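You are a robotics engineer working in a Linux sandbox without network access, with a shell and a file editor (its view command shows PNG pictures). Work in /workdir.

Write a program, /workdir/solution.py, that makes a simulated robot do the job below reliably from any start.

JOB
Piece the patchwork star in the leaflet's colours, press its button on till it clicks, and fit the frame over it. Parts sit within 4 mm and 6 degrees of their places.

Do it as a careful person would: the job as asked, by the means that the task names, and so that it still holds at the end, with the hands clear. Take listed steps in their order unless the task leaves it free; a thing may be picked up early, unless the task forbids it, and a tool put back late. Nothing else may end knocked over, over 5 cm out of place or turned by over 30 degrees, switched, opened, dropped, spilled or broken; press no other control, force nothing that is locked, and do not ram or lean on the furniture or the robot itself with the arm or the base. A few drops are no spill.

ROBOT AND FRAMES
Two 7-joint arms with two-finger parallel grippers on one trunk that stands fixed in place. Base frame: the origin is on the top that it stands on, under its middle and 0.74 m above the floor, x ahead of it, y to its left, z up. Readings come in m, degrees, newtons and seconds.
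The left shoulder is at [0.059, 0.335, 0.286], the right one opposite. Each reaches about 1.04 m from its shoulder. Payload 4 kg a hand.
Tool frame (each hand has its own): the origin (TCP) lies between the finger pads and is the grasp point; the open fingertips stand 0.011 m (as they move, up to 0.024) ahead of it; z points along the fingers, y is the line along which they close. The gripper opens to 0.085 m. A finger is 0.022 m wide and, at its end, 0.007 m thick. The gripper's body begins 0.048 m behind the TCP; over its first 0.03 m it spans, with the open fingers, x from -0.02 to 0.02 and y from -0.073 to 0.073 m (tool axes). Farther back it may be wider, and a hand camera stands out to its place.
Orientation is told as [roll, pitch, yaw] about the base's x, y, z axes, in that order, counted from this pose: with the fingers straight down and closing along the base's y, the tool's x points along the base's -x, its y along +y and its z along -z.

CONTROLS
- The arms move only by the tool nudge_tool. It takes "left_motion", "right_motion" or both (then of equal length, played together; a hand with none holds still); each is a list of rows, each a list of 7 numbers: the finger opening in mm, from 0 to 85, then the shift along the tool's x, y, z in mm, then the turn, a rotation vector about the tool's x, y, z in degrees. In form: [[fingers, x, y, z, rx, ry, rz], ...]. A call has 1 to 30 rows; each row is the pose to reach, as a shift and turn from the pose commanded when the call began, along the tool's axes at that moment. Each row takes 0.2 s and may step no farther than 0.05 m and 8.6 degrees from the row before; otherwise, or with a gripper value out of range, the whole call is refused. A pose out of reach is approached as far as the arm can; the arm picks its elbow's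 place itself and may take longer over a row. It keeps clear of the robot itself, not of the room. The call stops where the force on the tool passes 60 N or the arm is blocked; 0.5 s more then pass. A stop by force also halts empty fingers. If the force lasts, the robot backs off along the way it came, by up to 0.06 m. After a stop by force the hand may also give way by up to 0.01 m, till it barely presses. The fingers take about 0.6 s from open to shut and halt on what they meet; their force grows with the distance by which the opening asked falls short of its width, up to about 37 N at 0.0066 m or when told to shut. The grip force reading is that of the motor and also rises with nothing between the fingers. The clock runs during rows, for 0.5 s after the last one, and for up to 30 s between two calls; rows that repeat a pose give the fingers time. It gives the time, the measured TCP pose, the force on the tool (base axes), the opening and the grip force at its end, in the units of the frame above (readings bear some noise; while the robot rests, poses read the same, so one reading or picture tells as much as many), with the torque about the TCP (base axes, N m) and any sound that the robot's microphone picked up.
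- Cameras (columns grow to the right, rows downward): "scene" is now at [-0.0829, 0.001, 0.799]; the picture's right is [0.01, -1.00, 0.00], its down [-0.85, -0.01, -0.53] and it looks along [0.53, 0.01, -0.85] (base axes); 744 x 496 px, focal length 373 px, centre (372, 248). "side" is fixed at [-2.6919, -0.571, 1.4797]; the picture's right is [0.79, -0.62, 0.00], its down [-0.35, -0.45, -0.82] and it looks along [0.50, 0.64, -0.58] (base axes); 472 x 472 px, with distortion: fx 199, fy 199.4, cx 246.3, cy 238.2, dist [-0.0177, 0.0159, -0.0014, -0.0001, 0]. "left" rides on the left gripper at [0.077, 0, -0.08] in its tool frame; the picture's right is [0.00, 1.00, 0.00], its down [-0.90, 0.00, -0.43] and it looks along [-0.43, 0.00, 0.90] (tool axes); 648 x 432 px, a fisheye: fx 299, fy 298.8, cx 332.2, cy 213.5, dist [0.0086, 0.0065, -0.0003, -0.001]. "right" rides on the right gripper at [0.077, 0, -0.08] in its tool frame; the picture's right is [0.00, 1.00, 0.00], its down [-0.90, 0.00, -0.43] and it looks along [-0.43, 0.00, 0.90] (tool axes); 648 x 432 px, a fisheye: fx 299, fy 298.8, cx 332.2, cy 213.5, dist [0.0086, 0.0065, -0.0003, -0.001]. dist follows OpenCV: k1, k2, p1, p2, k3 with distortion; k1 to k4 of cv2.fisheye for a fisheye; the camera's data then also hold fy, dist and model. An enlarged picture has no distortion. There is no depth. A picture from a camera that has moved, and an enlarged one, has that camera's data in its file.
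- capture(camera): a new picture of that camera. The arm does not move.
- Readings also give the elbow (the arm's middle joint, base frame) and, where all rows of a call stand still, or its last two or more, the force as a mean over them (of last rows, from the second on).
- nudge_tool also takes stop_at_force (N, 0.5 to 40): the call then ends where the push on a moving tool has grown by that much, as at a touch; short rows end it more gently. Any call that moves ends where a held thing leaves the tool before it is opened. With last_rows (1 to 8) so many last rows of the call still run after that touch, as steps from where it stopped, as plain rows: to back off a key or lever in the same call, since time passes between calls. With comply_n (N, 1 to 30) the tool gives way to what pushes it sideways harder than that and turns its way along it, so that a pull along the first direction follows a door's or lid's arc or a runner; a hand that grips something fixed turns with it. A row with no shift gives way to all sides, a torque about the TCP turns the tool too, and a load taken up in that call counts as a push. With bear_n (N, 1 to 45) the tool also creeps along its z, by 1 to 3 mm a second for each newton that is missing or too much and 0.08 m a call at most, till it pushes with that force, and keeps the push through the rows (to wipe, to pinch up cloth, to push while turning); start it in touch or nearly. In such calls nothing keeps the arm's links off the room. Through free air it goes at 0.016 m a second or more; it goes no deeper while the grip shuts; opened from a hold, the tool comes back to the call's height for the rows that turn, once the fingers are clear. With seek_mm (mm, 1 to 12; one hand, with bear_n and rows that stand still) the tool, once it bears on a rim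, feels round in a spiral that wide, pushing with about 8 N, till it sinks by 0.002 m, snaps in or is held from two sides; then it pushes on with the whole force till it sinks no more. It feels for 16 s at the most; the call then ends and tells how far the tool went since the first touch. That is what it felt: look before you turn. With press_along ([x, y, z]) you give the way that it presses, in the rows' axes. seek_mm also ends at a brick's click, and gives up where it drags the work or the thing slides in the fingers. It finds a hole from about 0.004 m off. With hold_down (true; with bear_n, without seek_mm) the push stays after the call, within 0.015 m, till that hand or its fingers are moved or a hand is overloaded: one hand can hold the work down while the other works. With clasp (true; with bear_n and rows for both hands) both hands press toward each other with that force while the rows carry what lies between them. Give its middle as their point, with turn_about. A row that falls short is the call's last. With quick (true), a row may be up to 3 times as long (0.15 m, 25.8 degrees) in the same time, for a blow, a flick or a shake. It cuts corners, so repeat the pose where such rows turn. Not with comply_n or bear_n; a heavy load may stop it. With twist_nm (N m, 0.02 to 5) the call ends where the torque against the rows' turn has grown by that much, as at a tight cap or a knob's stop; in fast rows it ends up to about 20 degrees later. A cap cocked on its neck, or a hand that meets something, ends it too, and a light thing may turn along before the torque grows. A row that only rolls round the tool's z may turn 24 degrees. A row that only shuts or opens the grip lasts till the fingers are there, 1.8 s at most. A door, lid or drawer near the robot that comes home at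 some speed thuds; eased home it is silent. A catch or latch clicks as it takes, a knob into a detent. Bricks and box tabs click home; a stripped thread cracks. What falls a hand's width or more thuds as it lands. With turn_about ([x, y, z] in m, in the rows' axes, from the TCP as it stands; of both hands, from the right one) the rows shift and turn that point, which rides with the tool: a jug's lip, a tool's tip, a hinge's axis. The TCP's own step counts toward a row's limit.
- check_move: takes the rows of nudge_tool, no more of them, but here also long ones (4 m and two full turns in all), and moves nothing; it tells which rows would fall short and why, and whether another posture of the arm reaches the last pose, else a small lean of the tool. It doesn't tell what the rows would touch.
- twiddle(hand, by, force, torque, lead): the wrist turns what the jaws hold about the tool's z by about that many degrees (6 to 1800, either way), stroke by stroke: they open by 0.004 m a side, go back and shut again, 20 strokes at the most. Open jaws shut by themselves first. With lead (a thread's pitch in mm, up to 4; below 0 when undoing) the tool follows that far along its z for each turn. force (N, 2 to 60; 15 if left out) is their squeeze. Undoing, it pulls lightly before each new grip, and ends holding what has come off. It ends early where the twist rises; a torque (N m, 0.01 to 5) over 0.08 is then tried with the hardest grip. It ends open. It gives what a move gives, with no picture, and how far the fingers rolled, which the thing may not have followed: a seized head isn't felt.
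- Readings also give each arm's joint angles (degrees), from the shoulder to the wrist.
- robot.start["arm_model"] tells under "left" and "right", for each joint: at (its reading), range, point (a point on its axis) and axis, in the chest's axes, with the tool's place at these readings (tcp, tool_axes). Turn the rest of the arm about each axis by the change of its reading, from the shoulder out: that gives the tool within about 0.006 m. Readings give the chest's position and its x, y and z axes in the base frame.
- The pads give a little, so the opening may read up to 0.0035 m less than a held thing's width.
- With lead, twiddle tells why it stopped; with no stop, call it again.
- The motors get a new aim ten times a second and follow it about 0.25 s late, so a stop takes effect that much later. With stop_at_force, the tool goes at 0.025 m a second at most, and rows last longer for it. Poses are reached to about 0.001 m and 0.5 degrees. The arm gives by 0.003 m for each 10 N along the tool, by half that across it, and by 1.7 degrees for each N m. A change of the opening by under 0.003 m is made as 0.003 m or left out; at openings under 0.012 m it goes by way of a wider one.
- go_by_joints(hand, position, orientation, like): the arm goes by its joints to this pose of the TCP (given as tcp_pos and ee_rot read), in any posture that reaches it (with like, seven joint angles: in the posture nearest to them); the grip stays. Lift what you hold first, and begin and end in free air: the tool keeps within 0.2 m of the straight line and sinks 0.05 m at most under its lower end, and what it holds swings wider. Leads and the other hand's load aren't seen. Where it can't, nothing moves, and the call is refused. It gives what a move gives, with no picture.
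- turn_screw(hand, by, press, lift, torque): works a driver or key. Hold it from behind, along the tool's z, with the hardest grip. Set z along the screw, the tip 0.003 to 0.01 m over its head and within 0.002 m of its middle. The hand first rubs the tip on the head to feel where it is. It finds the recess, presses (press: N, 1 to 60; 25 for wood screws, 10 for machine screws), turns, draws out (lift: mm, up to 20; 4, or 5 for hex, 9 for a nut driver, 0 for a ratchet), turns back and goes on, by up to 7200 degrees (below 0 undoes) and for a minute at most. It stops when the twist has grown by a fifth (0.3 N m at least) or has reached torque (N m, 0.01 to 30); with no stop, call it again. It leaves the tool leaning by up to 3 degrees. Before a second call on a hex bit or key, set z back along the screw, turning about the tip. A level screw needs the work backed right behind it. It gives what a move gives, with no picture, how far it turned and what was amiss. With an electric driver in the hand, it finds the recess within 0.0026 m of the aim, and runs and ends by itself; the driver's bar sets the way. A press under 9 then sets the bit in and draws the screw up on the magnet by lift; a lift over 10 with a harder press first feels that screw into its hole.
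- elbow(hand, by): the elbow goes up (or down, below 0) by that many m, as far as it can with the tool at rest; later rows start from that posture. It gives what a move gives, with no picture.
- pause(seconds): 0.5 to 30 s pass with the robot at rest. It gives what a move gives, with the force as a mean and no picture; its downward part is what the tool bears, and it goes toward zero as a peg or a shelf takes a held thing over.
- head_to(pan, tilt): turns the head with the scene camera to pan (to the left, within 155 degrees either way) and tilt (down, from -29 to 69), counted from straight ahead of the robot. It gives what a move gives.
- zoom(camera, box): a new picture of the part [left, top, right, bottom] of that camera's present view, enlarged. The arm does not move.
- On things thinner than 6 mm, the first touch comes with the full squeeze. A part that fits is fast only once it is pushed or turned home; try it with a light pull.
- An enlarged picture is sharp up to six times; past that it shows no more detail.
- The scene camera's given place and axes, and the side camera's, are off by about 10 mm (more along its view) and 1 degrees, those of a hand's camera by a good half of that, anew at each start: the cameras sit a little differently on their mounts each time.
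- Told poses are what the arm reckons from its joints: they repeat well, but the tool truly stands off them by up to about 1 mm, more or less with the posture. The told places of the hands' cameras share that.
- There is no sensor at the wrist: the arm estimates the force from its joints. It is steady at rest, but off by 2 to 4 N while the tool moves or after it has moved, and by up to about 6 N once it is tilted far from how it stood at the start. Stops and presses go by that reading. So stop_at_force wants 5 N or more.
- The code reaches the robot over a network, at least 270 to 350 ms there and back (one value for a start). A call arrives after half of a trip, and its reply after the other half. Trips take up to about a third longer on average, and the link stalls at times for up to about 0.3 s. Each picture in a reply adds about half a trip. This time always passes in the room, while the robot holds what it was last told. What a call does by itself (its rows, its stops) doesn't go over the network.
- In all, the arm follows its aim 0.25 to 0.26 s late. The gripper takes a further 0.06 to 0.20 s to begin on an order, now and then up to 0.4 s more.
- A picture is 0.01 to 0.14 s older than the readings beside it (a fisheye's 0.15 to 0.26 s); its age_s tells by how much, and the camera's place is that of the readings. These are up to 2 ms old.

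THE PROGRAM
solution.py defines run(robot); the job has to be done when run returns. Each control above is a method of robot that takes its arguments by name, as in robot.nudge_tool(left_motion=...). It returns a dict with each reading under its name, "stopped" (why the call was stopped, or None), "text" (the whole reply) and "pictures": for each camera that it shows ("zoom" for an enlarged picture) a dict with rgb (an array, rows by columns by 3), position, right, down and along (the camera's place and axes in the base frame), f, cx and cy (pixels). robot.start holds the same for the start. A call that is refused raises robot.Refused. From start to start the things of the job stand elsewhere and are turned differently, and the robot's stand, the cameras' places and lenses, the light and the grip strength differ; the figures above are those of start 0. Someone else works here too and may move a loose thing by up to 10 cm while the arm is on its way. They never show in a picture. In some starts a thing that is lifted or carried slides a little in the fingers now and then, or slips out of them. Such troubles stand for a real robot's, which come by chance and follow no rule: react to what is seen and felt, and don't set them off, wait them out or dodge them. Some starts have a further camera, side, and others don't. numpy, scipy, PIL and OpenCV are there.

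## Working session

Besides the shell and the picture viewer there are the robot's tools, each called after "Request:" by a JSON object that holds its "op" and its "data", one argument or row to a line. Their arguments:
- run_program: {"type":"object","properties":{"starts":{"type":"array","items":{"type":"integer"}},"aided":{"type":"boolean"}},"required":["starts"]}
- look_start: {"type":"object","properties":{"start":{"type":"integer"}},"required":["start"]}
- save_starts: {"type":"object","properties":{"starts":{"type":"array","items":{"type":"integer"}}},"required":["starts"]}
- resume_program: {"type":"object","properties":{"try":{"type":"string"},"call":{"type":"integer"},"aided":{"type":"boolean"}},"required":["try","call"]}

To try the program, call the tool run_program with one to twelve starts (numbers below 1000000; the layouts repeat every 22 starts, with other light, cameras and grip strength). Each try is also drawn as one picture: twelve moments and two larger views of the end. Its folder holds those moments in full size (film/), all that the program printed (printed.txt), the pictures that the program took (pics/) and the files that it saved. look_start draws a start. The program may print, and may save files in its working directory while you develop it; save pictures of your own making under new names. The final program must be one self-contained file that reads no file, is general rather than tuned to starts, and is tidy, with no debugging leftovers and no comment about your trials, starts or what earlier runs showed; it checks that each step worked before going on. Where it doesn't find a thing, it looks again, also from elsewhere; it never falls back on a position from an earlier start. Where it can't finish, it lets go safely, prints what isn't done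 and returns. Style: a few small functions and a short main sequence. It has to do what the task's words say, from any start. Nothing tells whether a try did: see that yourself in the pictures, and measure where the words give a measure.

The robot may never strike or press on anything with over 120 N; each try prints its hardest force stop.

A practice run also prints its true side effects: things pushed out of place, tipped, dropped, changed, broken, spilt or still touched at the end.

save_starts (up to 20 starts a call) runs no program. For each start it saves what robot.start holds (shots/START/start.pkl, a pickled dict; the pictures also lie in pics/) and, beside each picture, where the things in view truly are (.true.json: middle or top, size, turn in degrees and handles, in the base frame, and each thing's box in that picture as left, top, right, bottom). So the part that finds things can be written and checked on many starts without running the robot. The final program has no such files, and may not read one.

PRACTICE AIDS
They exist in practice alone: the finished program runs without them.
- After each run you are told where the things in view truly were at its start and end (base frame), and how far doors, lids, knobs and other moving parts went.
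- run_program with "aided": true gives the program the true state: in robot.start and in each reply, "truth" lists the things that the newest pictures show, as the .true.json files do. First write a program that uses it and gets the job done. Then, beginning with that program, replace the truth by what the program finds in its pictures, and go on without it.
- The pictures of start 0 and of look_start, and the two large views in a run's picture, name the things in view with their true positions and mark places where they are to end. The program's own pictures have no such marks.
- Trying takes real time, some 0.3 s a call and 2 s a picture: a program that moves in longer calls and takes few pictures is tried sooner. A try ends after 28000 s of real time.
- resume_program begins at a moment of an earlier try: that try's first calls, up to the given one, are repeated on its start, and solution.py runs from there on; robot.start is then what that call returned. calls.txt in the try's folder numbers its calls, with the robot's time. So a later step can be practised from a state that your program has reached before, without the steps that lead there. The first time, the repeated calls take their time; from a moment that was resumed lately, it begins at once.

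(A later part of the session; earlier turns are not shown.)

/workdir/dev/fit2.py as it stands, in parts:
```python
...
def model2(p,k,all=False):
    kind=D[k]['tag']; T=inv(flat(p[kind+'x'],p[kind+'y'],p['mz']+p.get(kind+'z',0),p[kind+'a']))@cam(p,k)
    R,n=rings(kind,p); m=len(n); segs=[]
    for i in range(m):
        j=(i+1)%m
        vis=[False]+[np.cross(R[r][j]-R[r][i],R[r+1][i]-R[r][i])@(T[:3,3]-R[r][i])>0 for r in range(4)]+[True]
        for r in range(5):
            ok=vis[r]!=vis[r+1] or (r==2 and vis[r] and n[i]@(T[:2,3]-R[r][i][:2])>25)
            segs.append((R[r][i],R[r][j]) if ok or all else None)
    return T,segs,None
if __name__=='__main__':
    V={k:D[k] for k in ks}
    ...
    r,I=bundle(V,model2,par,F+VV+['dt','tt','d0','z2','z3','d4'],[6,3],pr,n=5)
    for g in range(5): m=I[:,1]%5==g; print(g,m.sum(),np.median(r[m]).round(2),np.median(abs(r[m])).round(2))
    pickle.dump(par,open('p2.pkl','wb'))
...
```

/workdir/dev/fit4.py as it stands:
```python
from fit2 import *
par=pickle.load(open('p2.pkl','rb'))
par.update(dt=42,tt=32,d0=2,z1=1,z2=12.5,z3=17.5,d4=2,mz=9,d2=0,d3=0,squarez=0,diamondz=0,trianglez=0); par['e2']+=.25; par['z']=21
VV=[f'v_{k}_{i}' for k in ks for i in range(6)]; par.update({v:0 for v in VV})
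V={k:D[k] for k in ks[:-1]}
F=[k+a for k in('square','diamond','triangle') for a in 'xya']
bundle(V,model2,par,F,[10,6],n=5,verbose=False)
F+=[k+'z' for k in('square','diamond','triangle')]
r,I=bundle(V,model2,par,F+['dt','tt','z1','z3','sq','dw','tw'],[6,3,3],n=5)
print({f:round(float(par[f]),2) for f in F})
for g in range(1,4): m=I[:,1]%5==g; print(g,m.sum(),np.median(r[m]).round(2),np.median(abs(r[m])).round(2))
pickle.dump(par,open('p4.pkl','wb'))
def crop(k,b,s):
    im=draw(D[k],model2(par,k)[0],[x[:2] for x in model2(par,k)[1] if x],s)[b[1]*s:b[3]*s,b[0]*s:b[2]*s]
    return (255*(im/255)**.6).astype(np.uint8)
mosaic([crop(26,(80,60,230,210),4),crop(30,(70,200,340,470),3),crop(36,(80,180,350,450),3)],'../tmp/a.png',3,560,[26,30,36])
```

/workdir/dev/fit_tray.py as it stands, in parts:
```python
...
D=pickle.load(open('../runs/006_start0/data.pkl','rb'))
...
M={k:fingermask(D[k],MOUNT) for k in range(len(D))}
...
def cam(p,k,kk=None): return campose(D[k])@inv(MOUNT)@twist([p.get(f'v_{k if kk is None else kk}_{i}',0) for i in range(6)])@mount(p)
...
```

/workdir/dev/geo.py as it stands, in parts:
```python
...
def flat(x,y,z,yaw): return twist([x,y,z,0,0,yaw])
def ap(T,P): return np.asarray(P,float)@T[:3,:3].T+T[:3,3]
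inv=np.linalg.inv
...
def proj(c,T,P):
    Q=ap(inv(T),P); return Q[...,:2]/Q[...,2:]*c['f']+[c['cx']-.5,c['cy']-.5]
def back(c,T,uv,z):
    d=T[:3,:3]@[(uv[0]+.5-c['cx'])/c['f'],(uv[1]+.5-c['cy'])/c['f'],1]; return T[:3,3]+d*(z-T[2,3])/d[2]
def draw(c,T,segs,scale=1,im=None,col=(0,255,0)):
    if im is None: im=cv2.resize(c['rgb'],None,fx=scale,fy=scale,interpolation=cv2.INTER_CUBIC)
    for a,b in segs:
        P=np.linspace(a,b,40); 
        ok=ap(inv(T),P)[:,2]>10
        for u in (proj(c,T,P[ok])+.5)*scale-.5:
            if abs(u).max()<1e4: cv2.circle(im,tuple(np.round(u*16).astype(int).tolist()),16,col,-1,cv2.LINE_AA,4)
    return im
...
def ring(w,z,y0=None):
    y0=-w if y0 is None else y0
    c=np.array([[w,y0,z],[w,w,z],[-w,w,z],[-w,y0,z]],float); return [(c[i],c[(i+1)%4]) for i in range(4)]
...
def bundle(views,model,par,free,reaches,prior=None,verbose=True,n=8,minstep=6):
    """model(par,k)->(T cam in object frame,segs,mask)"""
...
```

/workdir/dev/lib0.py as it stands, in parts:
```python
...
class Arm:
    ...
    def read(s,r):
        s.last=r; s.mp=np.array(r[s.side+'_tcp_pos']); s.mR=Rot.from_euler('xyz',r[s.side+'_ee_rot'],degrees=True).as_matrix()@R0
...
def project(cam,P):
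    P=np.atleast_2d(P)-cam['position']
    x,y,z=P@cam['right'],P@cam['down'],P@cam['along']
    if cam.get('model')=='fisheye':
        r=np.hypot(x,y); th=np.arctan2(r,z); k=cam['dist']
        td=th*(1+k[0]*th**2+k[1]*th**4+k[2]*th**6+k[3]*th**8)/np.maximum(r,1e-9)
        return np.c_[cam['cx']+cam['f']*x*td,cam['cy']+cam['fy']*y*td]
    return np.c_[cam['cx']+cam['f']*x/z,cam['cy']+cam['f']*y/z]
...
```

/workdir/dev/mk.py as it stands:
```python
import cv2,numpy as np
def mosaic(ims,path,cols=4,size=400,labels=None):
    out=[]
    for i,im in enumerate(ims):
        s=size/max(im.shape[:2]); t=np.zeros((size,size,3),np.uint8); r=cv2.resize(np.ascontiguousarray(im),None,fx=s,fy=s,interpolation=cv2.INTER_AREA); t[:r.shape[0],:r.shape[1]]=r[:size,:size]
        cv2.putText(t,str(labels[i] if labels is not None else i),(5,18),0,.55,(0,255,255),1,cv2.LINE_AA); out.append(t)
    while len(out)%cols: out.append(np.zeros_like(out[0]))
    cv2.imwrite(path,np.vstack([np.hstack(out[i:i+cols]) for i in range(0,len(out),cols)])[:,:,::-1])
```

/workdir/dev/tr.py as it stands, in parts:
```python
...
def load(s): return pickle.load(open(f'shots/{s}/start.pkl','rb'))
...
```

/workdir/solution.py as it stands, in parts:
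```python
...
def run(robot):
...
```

View /workdir/tmp/a.png

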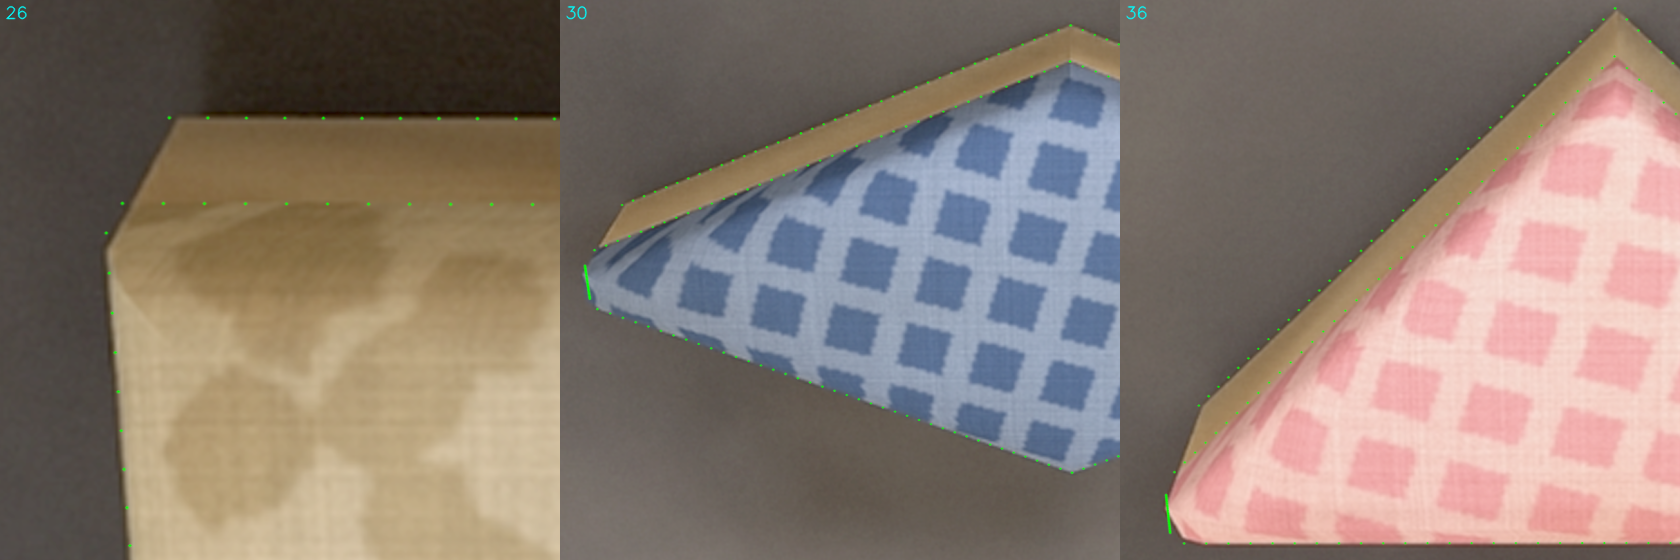

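```bash
cd /workdir/dev; export OMP_NUM_THREADS=1; python3 - <<'E'
s=open('fit2.py').read()
s=s.replace("    return T,segs,None\n","""    f=[n[i]@(T[:2,3]-R[1][i][:2])>0 for i in range(m)]
    for i in range(m):
        segs+=[(R[1][i],R[3][i]) if all or f[i]!=f[i-1] else None]+[None]*4
    return T,segs,None
""")
open('fit2.py','w').write(s)
E
sed -i "s/'z1','z3','sq'/'z1','z2','sq'/; s/z3=17.5/z3=18/; s/range(1,4)/range(0,4)/" fit4.py; python3 fit4.py 2>&1| sed 's/reach.*trianglez//'
cat > fit5.py <<'E'
from fit2 import *
par=pickle.load(open('p4.pkl','rb'))
def tri(obs):
    s=least_squares(lambda P:np.concatenate([proj(D[k],cam(par,k),P)-u for k,u in obs]),[600,0,20]); return s.x.round(2),abs(s.fun).max().round(1)
f=648/540
print('button tip',tri([(50,np.array([886-540,456])*f),(52,np.array([1473-1080,427])*f)]))
print('pin tip',tri([(55,np.array([372,921-540])*f),(7,np.array([862-540,790-540])*f)]))
def circ(r,z,T,near=None,n=16):
    a=np.linspace(0,2*np.pi,n*2+1); P=np.c_[r*np.cos(a),r*np.sin(a),np.full(len(a),z)]; d=T[:2,3]/np.linalg.norm(T[:2,3])
    return [(P[i],P[i+1]) if near is None or near*(P[i][:2]+P[i+1][:2])@d/2/r>.4 else None for i in range(2*n)]
tip=tri([(50,np.array([886-540,456])*f),(52,np.array([1473-1080,427])*f)])[0]
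par.update(bx=tip[0],by=tip[1],br=11,b0=10,b1=20)
kb=[32,33,34,50,52]
def mb(p,k,all=False):
    T=inv(flat(p['bx'],p['by'],0,0))@cam(p,k)
    return T,circ(p['br'],p['b0'],T,None if all else 1)+circ(p['br'],p['b1'],T,None if all or k<52 else 1),None
VV=[f'v_{k}_{i}' for k in (50,52) for i in range(2)]; par.update({v:0 for v in VV})
bundle({k:D[k] for k in kb},mb,par,['bx','by','br','b0','b1']+VV,[25,12,5,3],n=1)
ims=[draw(D[k],mb(par,k)[0],[s for s in mb(par,k)[1][::2] if s]) for k in (33,52)]
c=D[41];T=cam(par,41); P=np.array([back(c,T,(np.array(u)-[900,900])*648/450,39) for u in [(976,959),(1320,959),(1258,1252),(1030,1252)]]); print(P.mean(0),np.linalg.norm(P-np.roll(P,1,0),axis=1))
par.update(Fx=P.mean(0)[0],Fy=P.mean(0)[1],Fa=45,Fi=np.linalg.norm(P-np.roll(P,1,0),axis=1).mean()/2,Ft=39,Fj=82,Fu=37,Fl=29,Fo=107,Fv=36)
par['Fj']=par['Fi']-1.5
kf=[41,42,43,44,45,46,47,48,49]
def mf(p,k,all=False):
    T=inv(flat(p['Fx'],p['Fy'],0,p['Fa']))@cam(p,k)
    return T,ring(p['Fi'],p['Ft'])+ring(p['Fj'],p['Fu'])+ring(p['Fj'],p['Fl'])+ring(p['Fo'],p['Fv']),M[k]
r,I=bundle({k:D[k] for k in kf},mf,par,['Fx','Fy','Fa','Fi','Ft','Fj','Fu','Fl','Fo','Fv'],[5,4,3,2])
for g in range(4): m=I[:,1]//4==g; print(g,m.sum(),np.median(r[m]).round(2),np.median(abs(r[m])).round(2))
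ims+=[(255*(draw(D[k],mf(par,k)[0],mf(par,k)[1])/255)**.6).astype(np.uint8) for k in (46,48)]
mosaic(ims,'../tmp/a.png',2,560)
pickle.dump(par,open('p5.pkl','wb'))
E
python3 fit5.py
```

```text
': 0.16, 'dt': 41.73, 'tt': 31.73, 'z1': 2.67, 'z2': 12.85, 'sq': 24.61, 'dw': 17.31, 'tw': 12.15}
': 0.07, 'dt': 42.0, 'tt': 31.48, 'z1': 3.2, 'z2': 12.86, 'sq': 24.64, 'dw': 17.33, 'tw': 12.42}
': 0.03, 'dt': 42.01, 'tt': 31.46, 'z1': 3.17, 'z2': 12.85, 'sq': 24.64, 'dw': 17.33, 'tw': 12.43}
{'squarex': 297.57, 'squarey': 49.46, 'squarea': 44.79, 'diamondx': 452.4, 'diamondy': -124.83, 'diamonda': 134.89, 'trianglex': 715.44, 'triangley': 104.83, 'trianglea': 44.86, 'squarez': -0.47, 'diamondz': -1.06, 'trianglez': 0.03}
0 88 0.13 0.23
1 86 -0.01 0.2
2 40 0.0 0.24
3 99 -0.0 0.38
button tip (array([610.71, -16.54,  26.96]), np.float64(3.3))
pin tip (array([478.27,  88.85,  47.44]), np.float64(2.3))
reach 25 80 med 5.59 {'bx': 611.47, 'by': -17.21, 'br': 10.73, 'b0': 9.38, 'b1': 19.12}
reach 12 71 med 3.206 {'bx': 611.62, 'by': -17.44, 'br': 10.77, 'b0': 9.55, 'b1': 18.67}
reach 5 54 med 1.217 {'bx': 611.52, 'by': -17.43, 'br': 10.76, 'b0': 9.31, 'b1': 18.85}
reach 3 45 med 0.499 {'bx': 611.57, 'by': -17.48, 'br': 10.78, 'b0': 9.15, 'b1': 18.86}
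[664.2506926  310.16050623  39.        ] [164.33632088 169.00873374 165.41298067 170.64955811]
reach 5 429 med 1.324 {'Fx': 664.95, 'Fy': 310.11, 'Fa': 44.96, 'Fi': 83.47, 'Ft': 38.59, 'Fj': 82.69, 'Fu': 37.81, 'Fl': 28.79, 'Fo': 107.17, 'Fv': 38.15}
reach 4 467 med 0.462 {'Fx': 665.65, 'Fy': 310.62, 'Fa': 44.96, 'Fi': 82.69, 'Ft': 38.09, 'Fj': 82.63, 'Fu': 38.06, 'Fl': 28.98, 'Fo': 107.26, 'Fv': 40.16}
reach 3 540 med 0.39 {'Fx': 665.99, 'Fy': 310.69, 'Fa': 44.96, 'Fi': 82.37, 'Ft': 38.21, 'Fj': 82.35, 'Fu': 38.23, 'Fl': 29.15, 'Fo': 107.12, 'Fv': 40.38}
reach 2 544 med 0.331 {'Fx': 666.01, 'Fy': 310.7, 'Fa': 44.97, 'Fi': 82.34, 'Ft': 38.23, 'Fj': 82.33, 'Fu': 38.24, 'Fl': 29.17, 'Fo': 107.1, 'Fv': 40.4}
0 151 0.02 0.35
1 149 0.02 0.35
2 136 0.03 0.28
3 108 0.03 0.41
```

View /workdir/tmp/a.png

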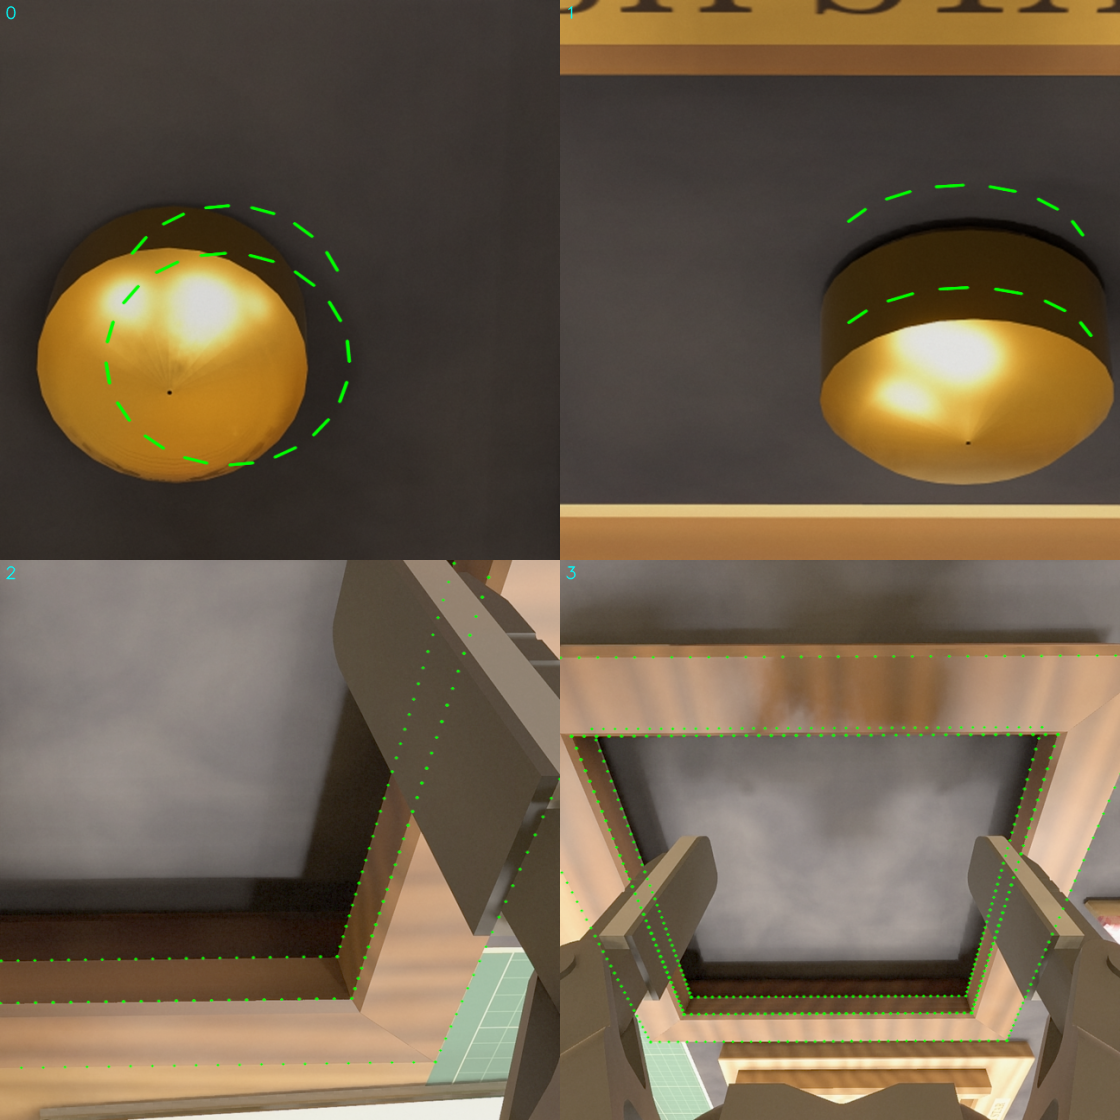

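```bash
cd /workdir/dev; export OMP_NUM_THREADS=1; python3 - <<'E'
s=open('fit5.py').read()
s=s.replace("par.update(bx=tip[0],by=tip[1],br=11,b0=10,b1=20)","""def dot(k):
    g=D[k]['rgb'][...,0]; bh=cv2.morphologyEx(g,cv2.MORPH_BLACKHAT,np.ones((11,11),np.uint8))*(cv2.erode(cv2.medianBlur(g,15),np.ones((41,41),np.uint8))>100)
    if k>49: bh[:250]=0
    return np.array(cv2.minMaxLoc(cv2.GaussianBlur(bh.astype('f'),(0,0),1.5))[3],float)
tip,e=tri([(k,dot(k)) for k in (32,33,34)]); print(tip,e)
par.update(bx=tip[0],by=tip[1],br=12,b0=10.5,b1=21)
for k in (50,52):
    def rr(v):
        par[f'v_{k}_0'],par[f'v_{k}_1']=v; return proj(D[k],cam(par,k),tip)-dot(k)
    print(least_squares(rr,[0,0]).x)""").replace("; par.update({v:0 for v in VV})","").replace("[25,12,5,3]","[18,12,5,3]")
s=s.replace("par['Fj']=par['Fi']-1.5","par.update(Fx=666,Fy=310.7,Fi=84.35,Ft=40.3,Fj=82.35,Fu=38.25,Fl=29.2,Fo=107.1,Fv=40.3,Fp=110,Fq=37.3,Fr=96,Fs=9)")
s=s.replace("+ring(p['Fo'],p['Fv']),M","+ring(p['Fo'],p['Fv'])+ring(p['Fp'],p['Fq']),M").replace("'Fo','Fv'],[5,4,3,2]","'Fo','Fv','Fp','Fq'],[2,2]").replace("range(4): m","range(5): m")
s+="""
for u in ((100,(910-560)),):
    for z in (9,10,11,12): print('rebate',z,back(D[46],mf(par,46)[0],np.array(u)*648/560,z))
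T=inv(flat(par['x'],par['y'],21,par['yaw']))@cam(par,7); d=ap(inv(T),[0,0,25])[2]; print('pin dia',(905-820)*f*d/D[7]['f'],'tip dia',51*f*d/D[7]['f'],[back(D[7],T,np.array([862-540,790-540])*f,z) for z in (26,27,28)])
"""
open('fit5.py','w').write(s)
E
python3 fit5.py
```

```text
button tip (array([610.71, -16.54,  26.96]), np.float64(3.3))
pin tip (array([478.27,  88.85,  47.44]), np.float64(2.3))
[615.61 -20.63  22.7 ] 2.1
[-0.27548376  0.87235688]
[ 0.44294729 -0.07458026]
reach 18 148 med 0.977 {'bx': 615.59, 'by': -20.56, 'br': 11.96, 'b0': 9.95, 'b1': 18.83}
reach 12 167 med 0.344 {'bx': 615.58, 'by': -20.56, 'br': 12.01, 'b0': 10.25, 'b1': 18.8}
reach 5 168 med 0.246 {'bx': 615.54, 'by': -20.54, 'br': 12.01, 'b0': 10.35, 'b1': 18.87}
reach 3 154 med 0.104 {'bx': 615.49, 'by': -20.52, 'br': 12.0, 'b0': 10.47, 'b1': 18.96}
[664.2506926  310.16050623  39.        ] [164.33632088 169.00873374 165.41298067 170.64955811]
reach 2 590 med 0.326 {'Fx': 666.0, 'Fy': 310.72, 'Fa': 44.97, 'Fi': 83.9, 'Ft': 40.32, 'Fj': 82.34, 'Fu': 38.23, 'Fl': 29.17, 'Fo': 107.11, 'Fv': 40.39, 'Fp': 110.07, 'Fq': 37.3}
reach 2 625 med 0.312 {'Fx': 666.0, 'Fy': 310.72, 'Fa': 44.96, 'Fi': 83.85, 'Ft': 40.3, 'Fj': 82.33, 'Fu': 38.24, 'Fl': 29.17, 'Fo': 107.11, 'Fv': 40.4, 'Fp': 110.07, 'Fq': 37.31}
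0 158 -0.0 0.23
1 148 -0.01 0.34
2 136 0.02 0.27
3 109 0.03 0.36
4 74 -0.09 0.58
rebate 9 [-25.30430234  97.13442879   9.        ]
rebate 10 [-25.14126365  95.39423093  10.        ]
rebate 11 [-24.97822495  93.65403307  11.        ]
rebate 12 [-24.81518626  91.91383521  12.        ]
pin dia 6.0634748068096185 tip dia 3.638084884085771 [array([ 5.37713368e-01, -5.37893000e-03,  2.60000000e+01]), array([-0.05791335, -0.03838016, 27.        ]), array([-0.65354006, -0.07138139, 28.        ])]
```

```bash
cd /workdir
cd dev; cat > col.py <<'E'
from geo import *
import os,json,sys
sys.path.insert(0,'.')
from lib0 import project
S={}
for s in range(40):
    if not os.path.exists(f'../shots/{s}/start.pkl'): continue
    d=pickle.load(open(f'../shots/{s}/start.pkl','rb'))
    for cn in ('scene','left','right'):
        c=d['pictures'][cn]; th=json.load(open(f'../shots/{s}/pics/000_{cn}.true.json'))['things']
        for t in th:
            if 'box' not in t: continue
            b=t['box']
            if min(b[:2])<3 or b[2]>c['rgb'].shape[1]-30 or b[0]<30: continue
            u,v=(b[0]+b[2])//2,(b[1]+b[3])//2+(-2 if cn=='scene' else 2); r=max(1,min(b[2]-b[0],b[3]-b[1])//10)
            m=c['rgb'][v-r:v+r+1,u-r:u+r+1].reshape(-1,3).mean(0)
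            S.setdefault((t['name'].split()[0],cn=='scene'),[]).append(cv2.cvtColor(np.float32([[m/255]]),cv2.COLOR_RGB2HSV)[0,0])
        allt=json.load(open(f'../shots/{s}/pics/000_scene.true.json'))['things']
        sq=[t for t in allt if 'square' in t['name']]; a=sq[0]['yaw']; m=np.mean([t['centre'] for t in sq],0)*1000
        K=flat(m[0],m[1],0,a)@inv(flat(212,-35.5,0,45))@flat(478,89,21,45)
        for nm,P in dict(tray=[(30,30,0),(-30,-30,0)],mat=[(290,24,-12),(-250,-40,-12)],frame=[(290,120,19),(194,24,19)],table=[(-550,100,-21)]).items():
            for u,v in project(c,ap(K,P)/1000).astype(int):
                if cn=='scene' or nm!='frame':
                  if 40<u<c['rgb'].shape[1]-40 and 5<v<c['rgb'].shape[0]-5:
                    m=c['rgb'][v-1:v+2,u-1:u+2].reshape(-1,3).mean(0); S.setdefault((nm,cn=='scene'),[]).append(cv2.cvtColor(np.float32([[m/255]]),cv2.COLOR_RGB2HSV)[0,0])
for k in sorted(S):
    a=np.array(S[k]); a[:,0]=(a[:,0]+90)%360-90
    print(k,len(a),*[np.percentile(a[:,i],[3,15,50,85,97]).round(2 if i else 0) for i in range(3)])
E
python3 col.py
```

```text
('blue', False) 88 [215. 217. 219. 221. 222.] [0.33 0.36 0.39 0.43 0.46] [0.58 0.65 0.78 0.88 0.93]
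('blue', True) 74 [216. 218. 219. 221. 223.] [0.32 0.36 0.39 0.45 0.5 ] [0.6  0.64 0.71 0.8  0.9 ]
('cream', False) 61 [36. 45. 52. 60. 66.] [0.   0.03 0.13 0.24 0.27] [0.89 0.93 0.99 1.   1.  ]
('cream', True) 148 [39. 44. 51. 60. 91.] [0.02 0.07 0.15 0.23 0.28] [0.89 0.94 0.98 0.99 1.  ]
('frame', True) 74 [19. 23. 24. 27. 28.] [0.12 0.45 0.56 0.62 0.69] [0.22 0.29 0.43 0.52 0.58]
('green', False) 101 [109. 113. 119. 127. 132.] [0.29 0.31 0.34 0.37 0.4 ] [0.57 0.65 0.77 0.88 0.94]
('green', True) 74 [106. 111. 116. 127. 137.] [0.31 0.33 0.36 0.38 0.41] [0.62 0.66 0.73 0.79 0.89]
('mat', False) 116 [-27.   6.  12.  24. 127.] [0.03 0.07 0.15 0.66 0.78] [0.22 0.25 0.33 0.88 0.97]
('mat', True) 74 [-75.   6.  12.  23. 230.] [0.03 0.09 0.15 0.51 0.63] [0.22 0.24 0.29 0.55 0.87]
('orange', False) 95 [29. 31. 36. 44. 53.] [0.29 0.34 0.5  0.65 0.75] [0.86 0.9  0.97 0.99 1.  ]
('orange', True) 74 [29. 30. 33. 38. 50.] [0.42 0.52 0.61 0.7  0.75] [0.89 0.93 0.96 0.98 0.99]
('pink', False) 272 [-18.  -5.   4.  12.  20.] [0.02 0.06 0.18 0.28 0.32] [0.79 0.84 0.94 0.98 1.  ]
('pink', True) 131 [-28.  -2.   5.   7.  15.] [0.11 0.15 0.24 0.31 0.37] [0.54 0.79 0.92 0.97 0.99]
('red', False) 78 [ 6.  6.  7.  9. 12.] [0.53 0.62 0.71 0.76 0.78] [0.72 0.81 0.92 0.97 0.98]
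('red', True) 74 [ 6.  8.  9. 10. 12.] [0.55 0.61 0.67 0.73 0.75] [0.81 0.86 0.92 0.95 0.97]
('table', False) 5 [28. 28. 30. 34. 37.] [0.45 0.46 0.5  0.55 0.57] [0.7  0.79 0.89 0.94 0.99]
('table', True) 37 [27. 28. 30. 32. 35.] [0.43 0.46 0.51 0.55 0.57] [0.57 0.65 0.72 0.79 0.96]
('tray', False) 119 [29. 30. 33. 37. 44.] [0.38 0.44 0.51 0.55 0.59] [0.75 0.83 0.91 0.99 1.  ]
('tray', True) 74 [29. 30. 32. 34. 37.] [0.49 0.51 0.57 0.61 0.62] [0.71 0.76 0.83 0.93 0.98]
```

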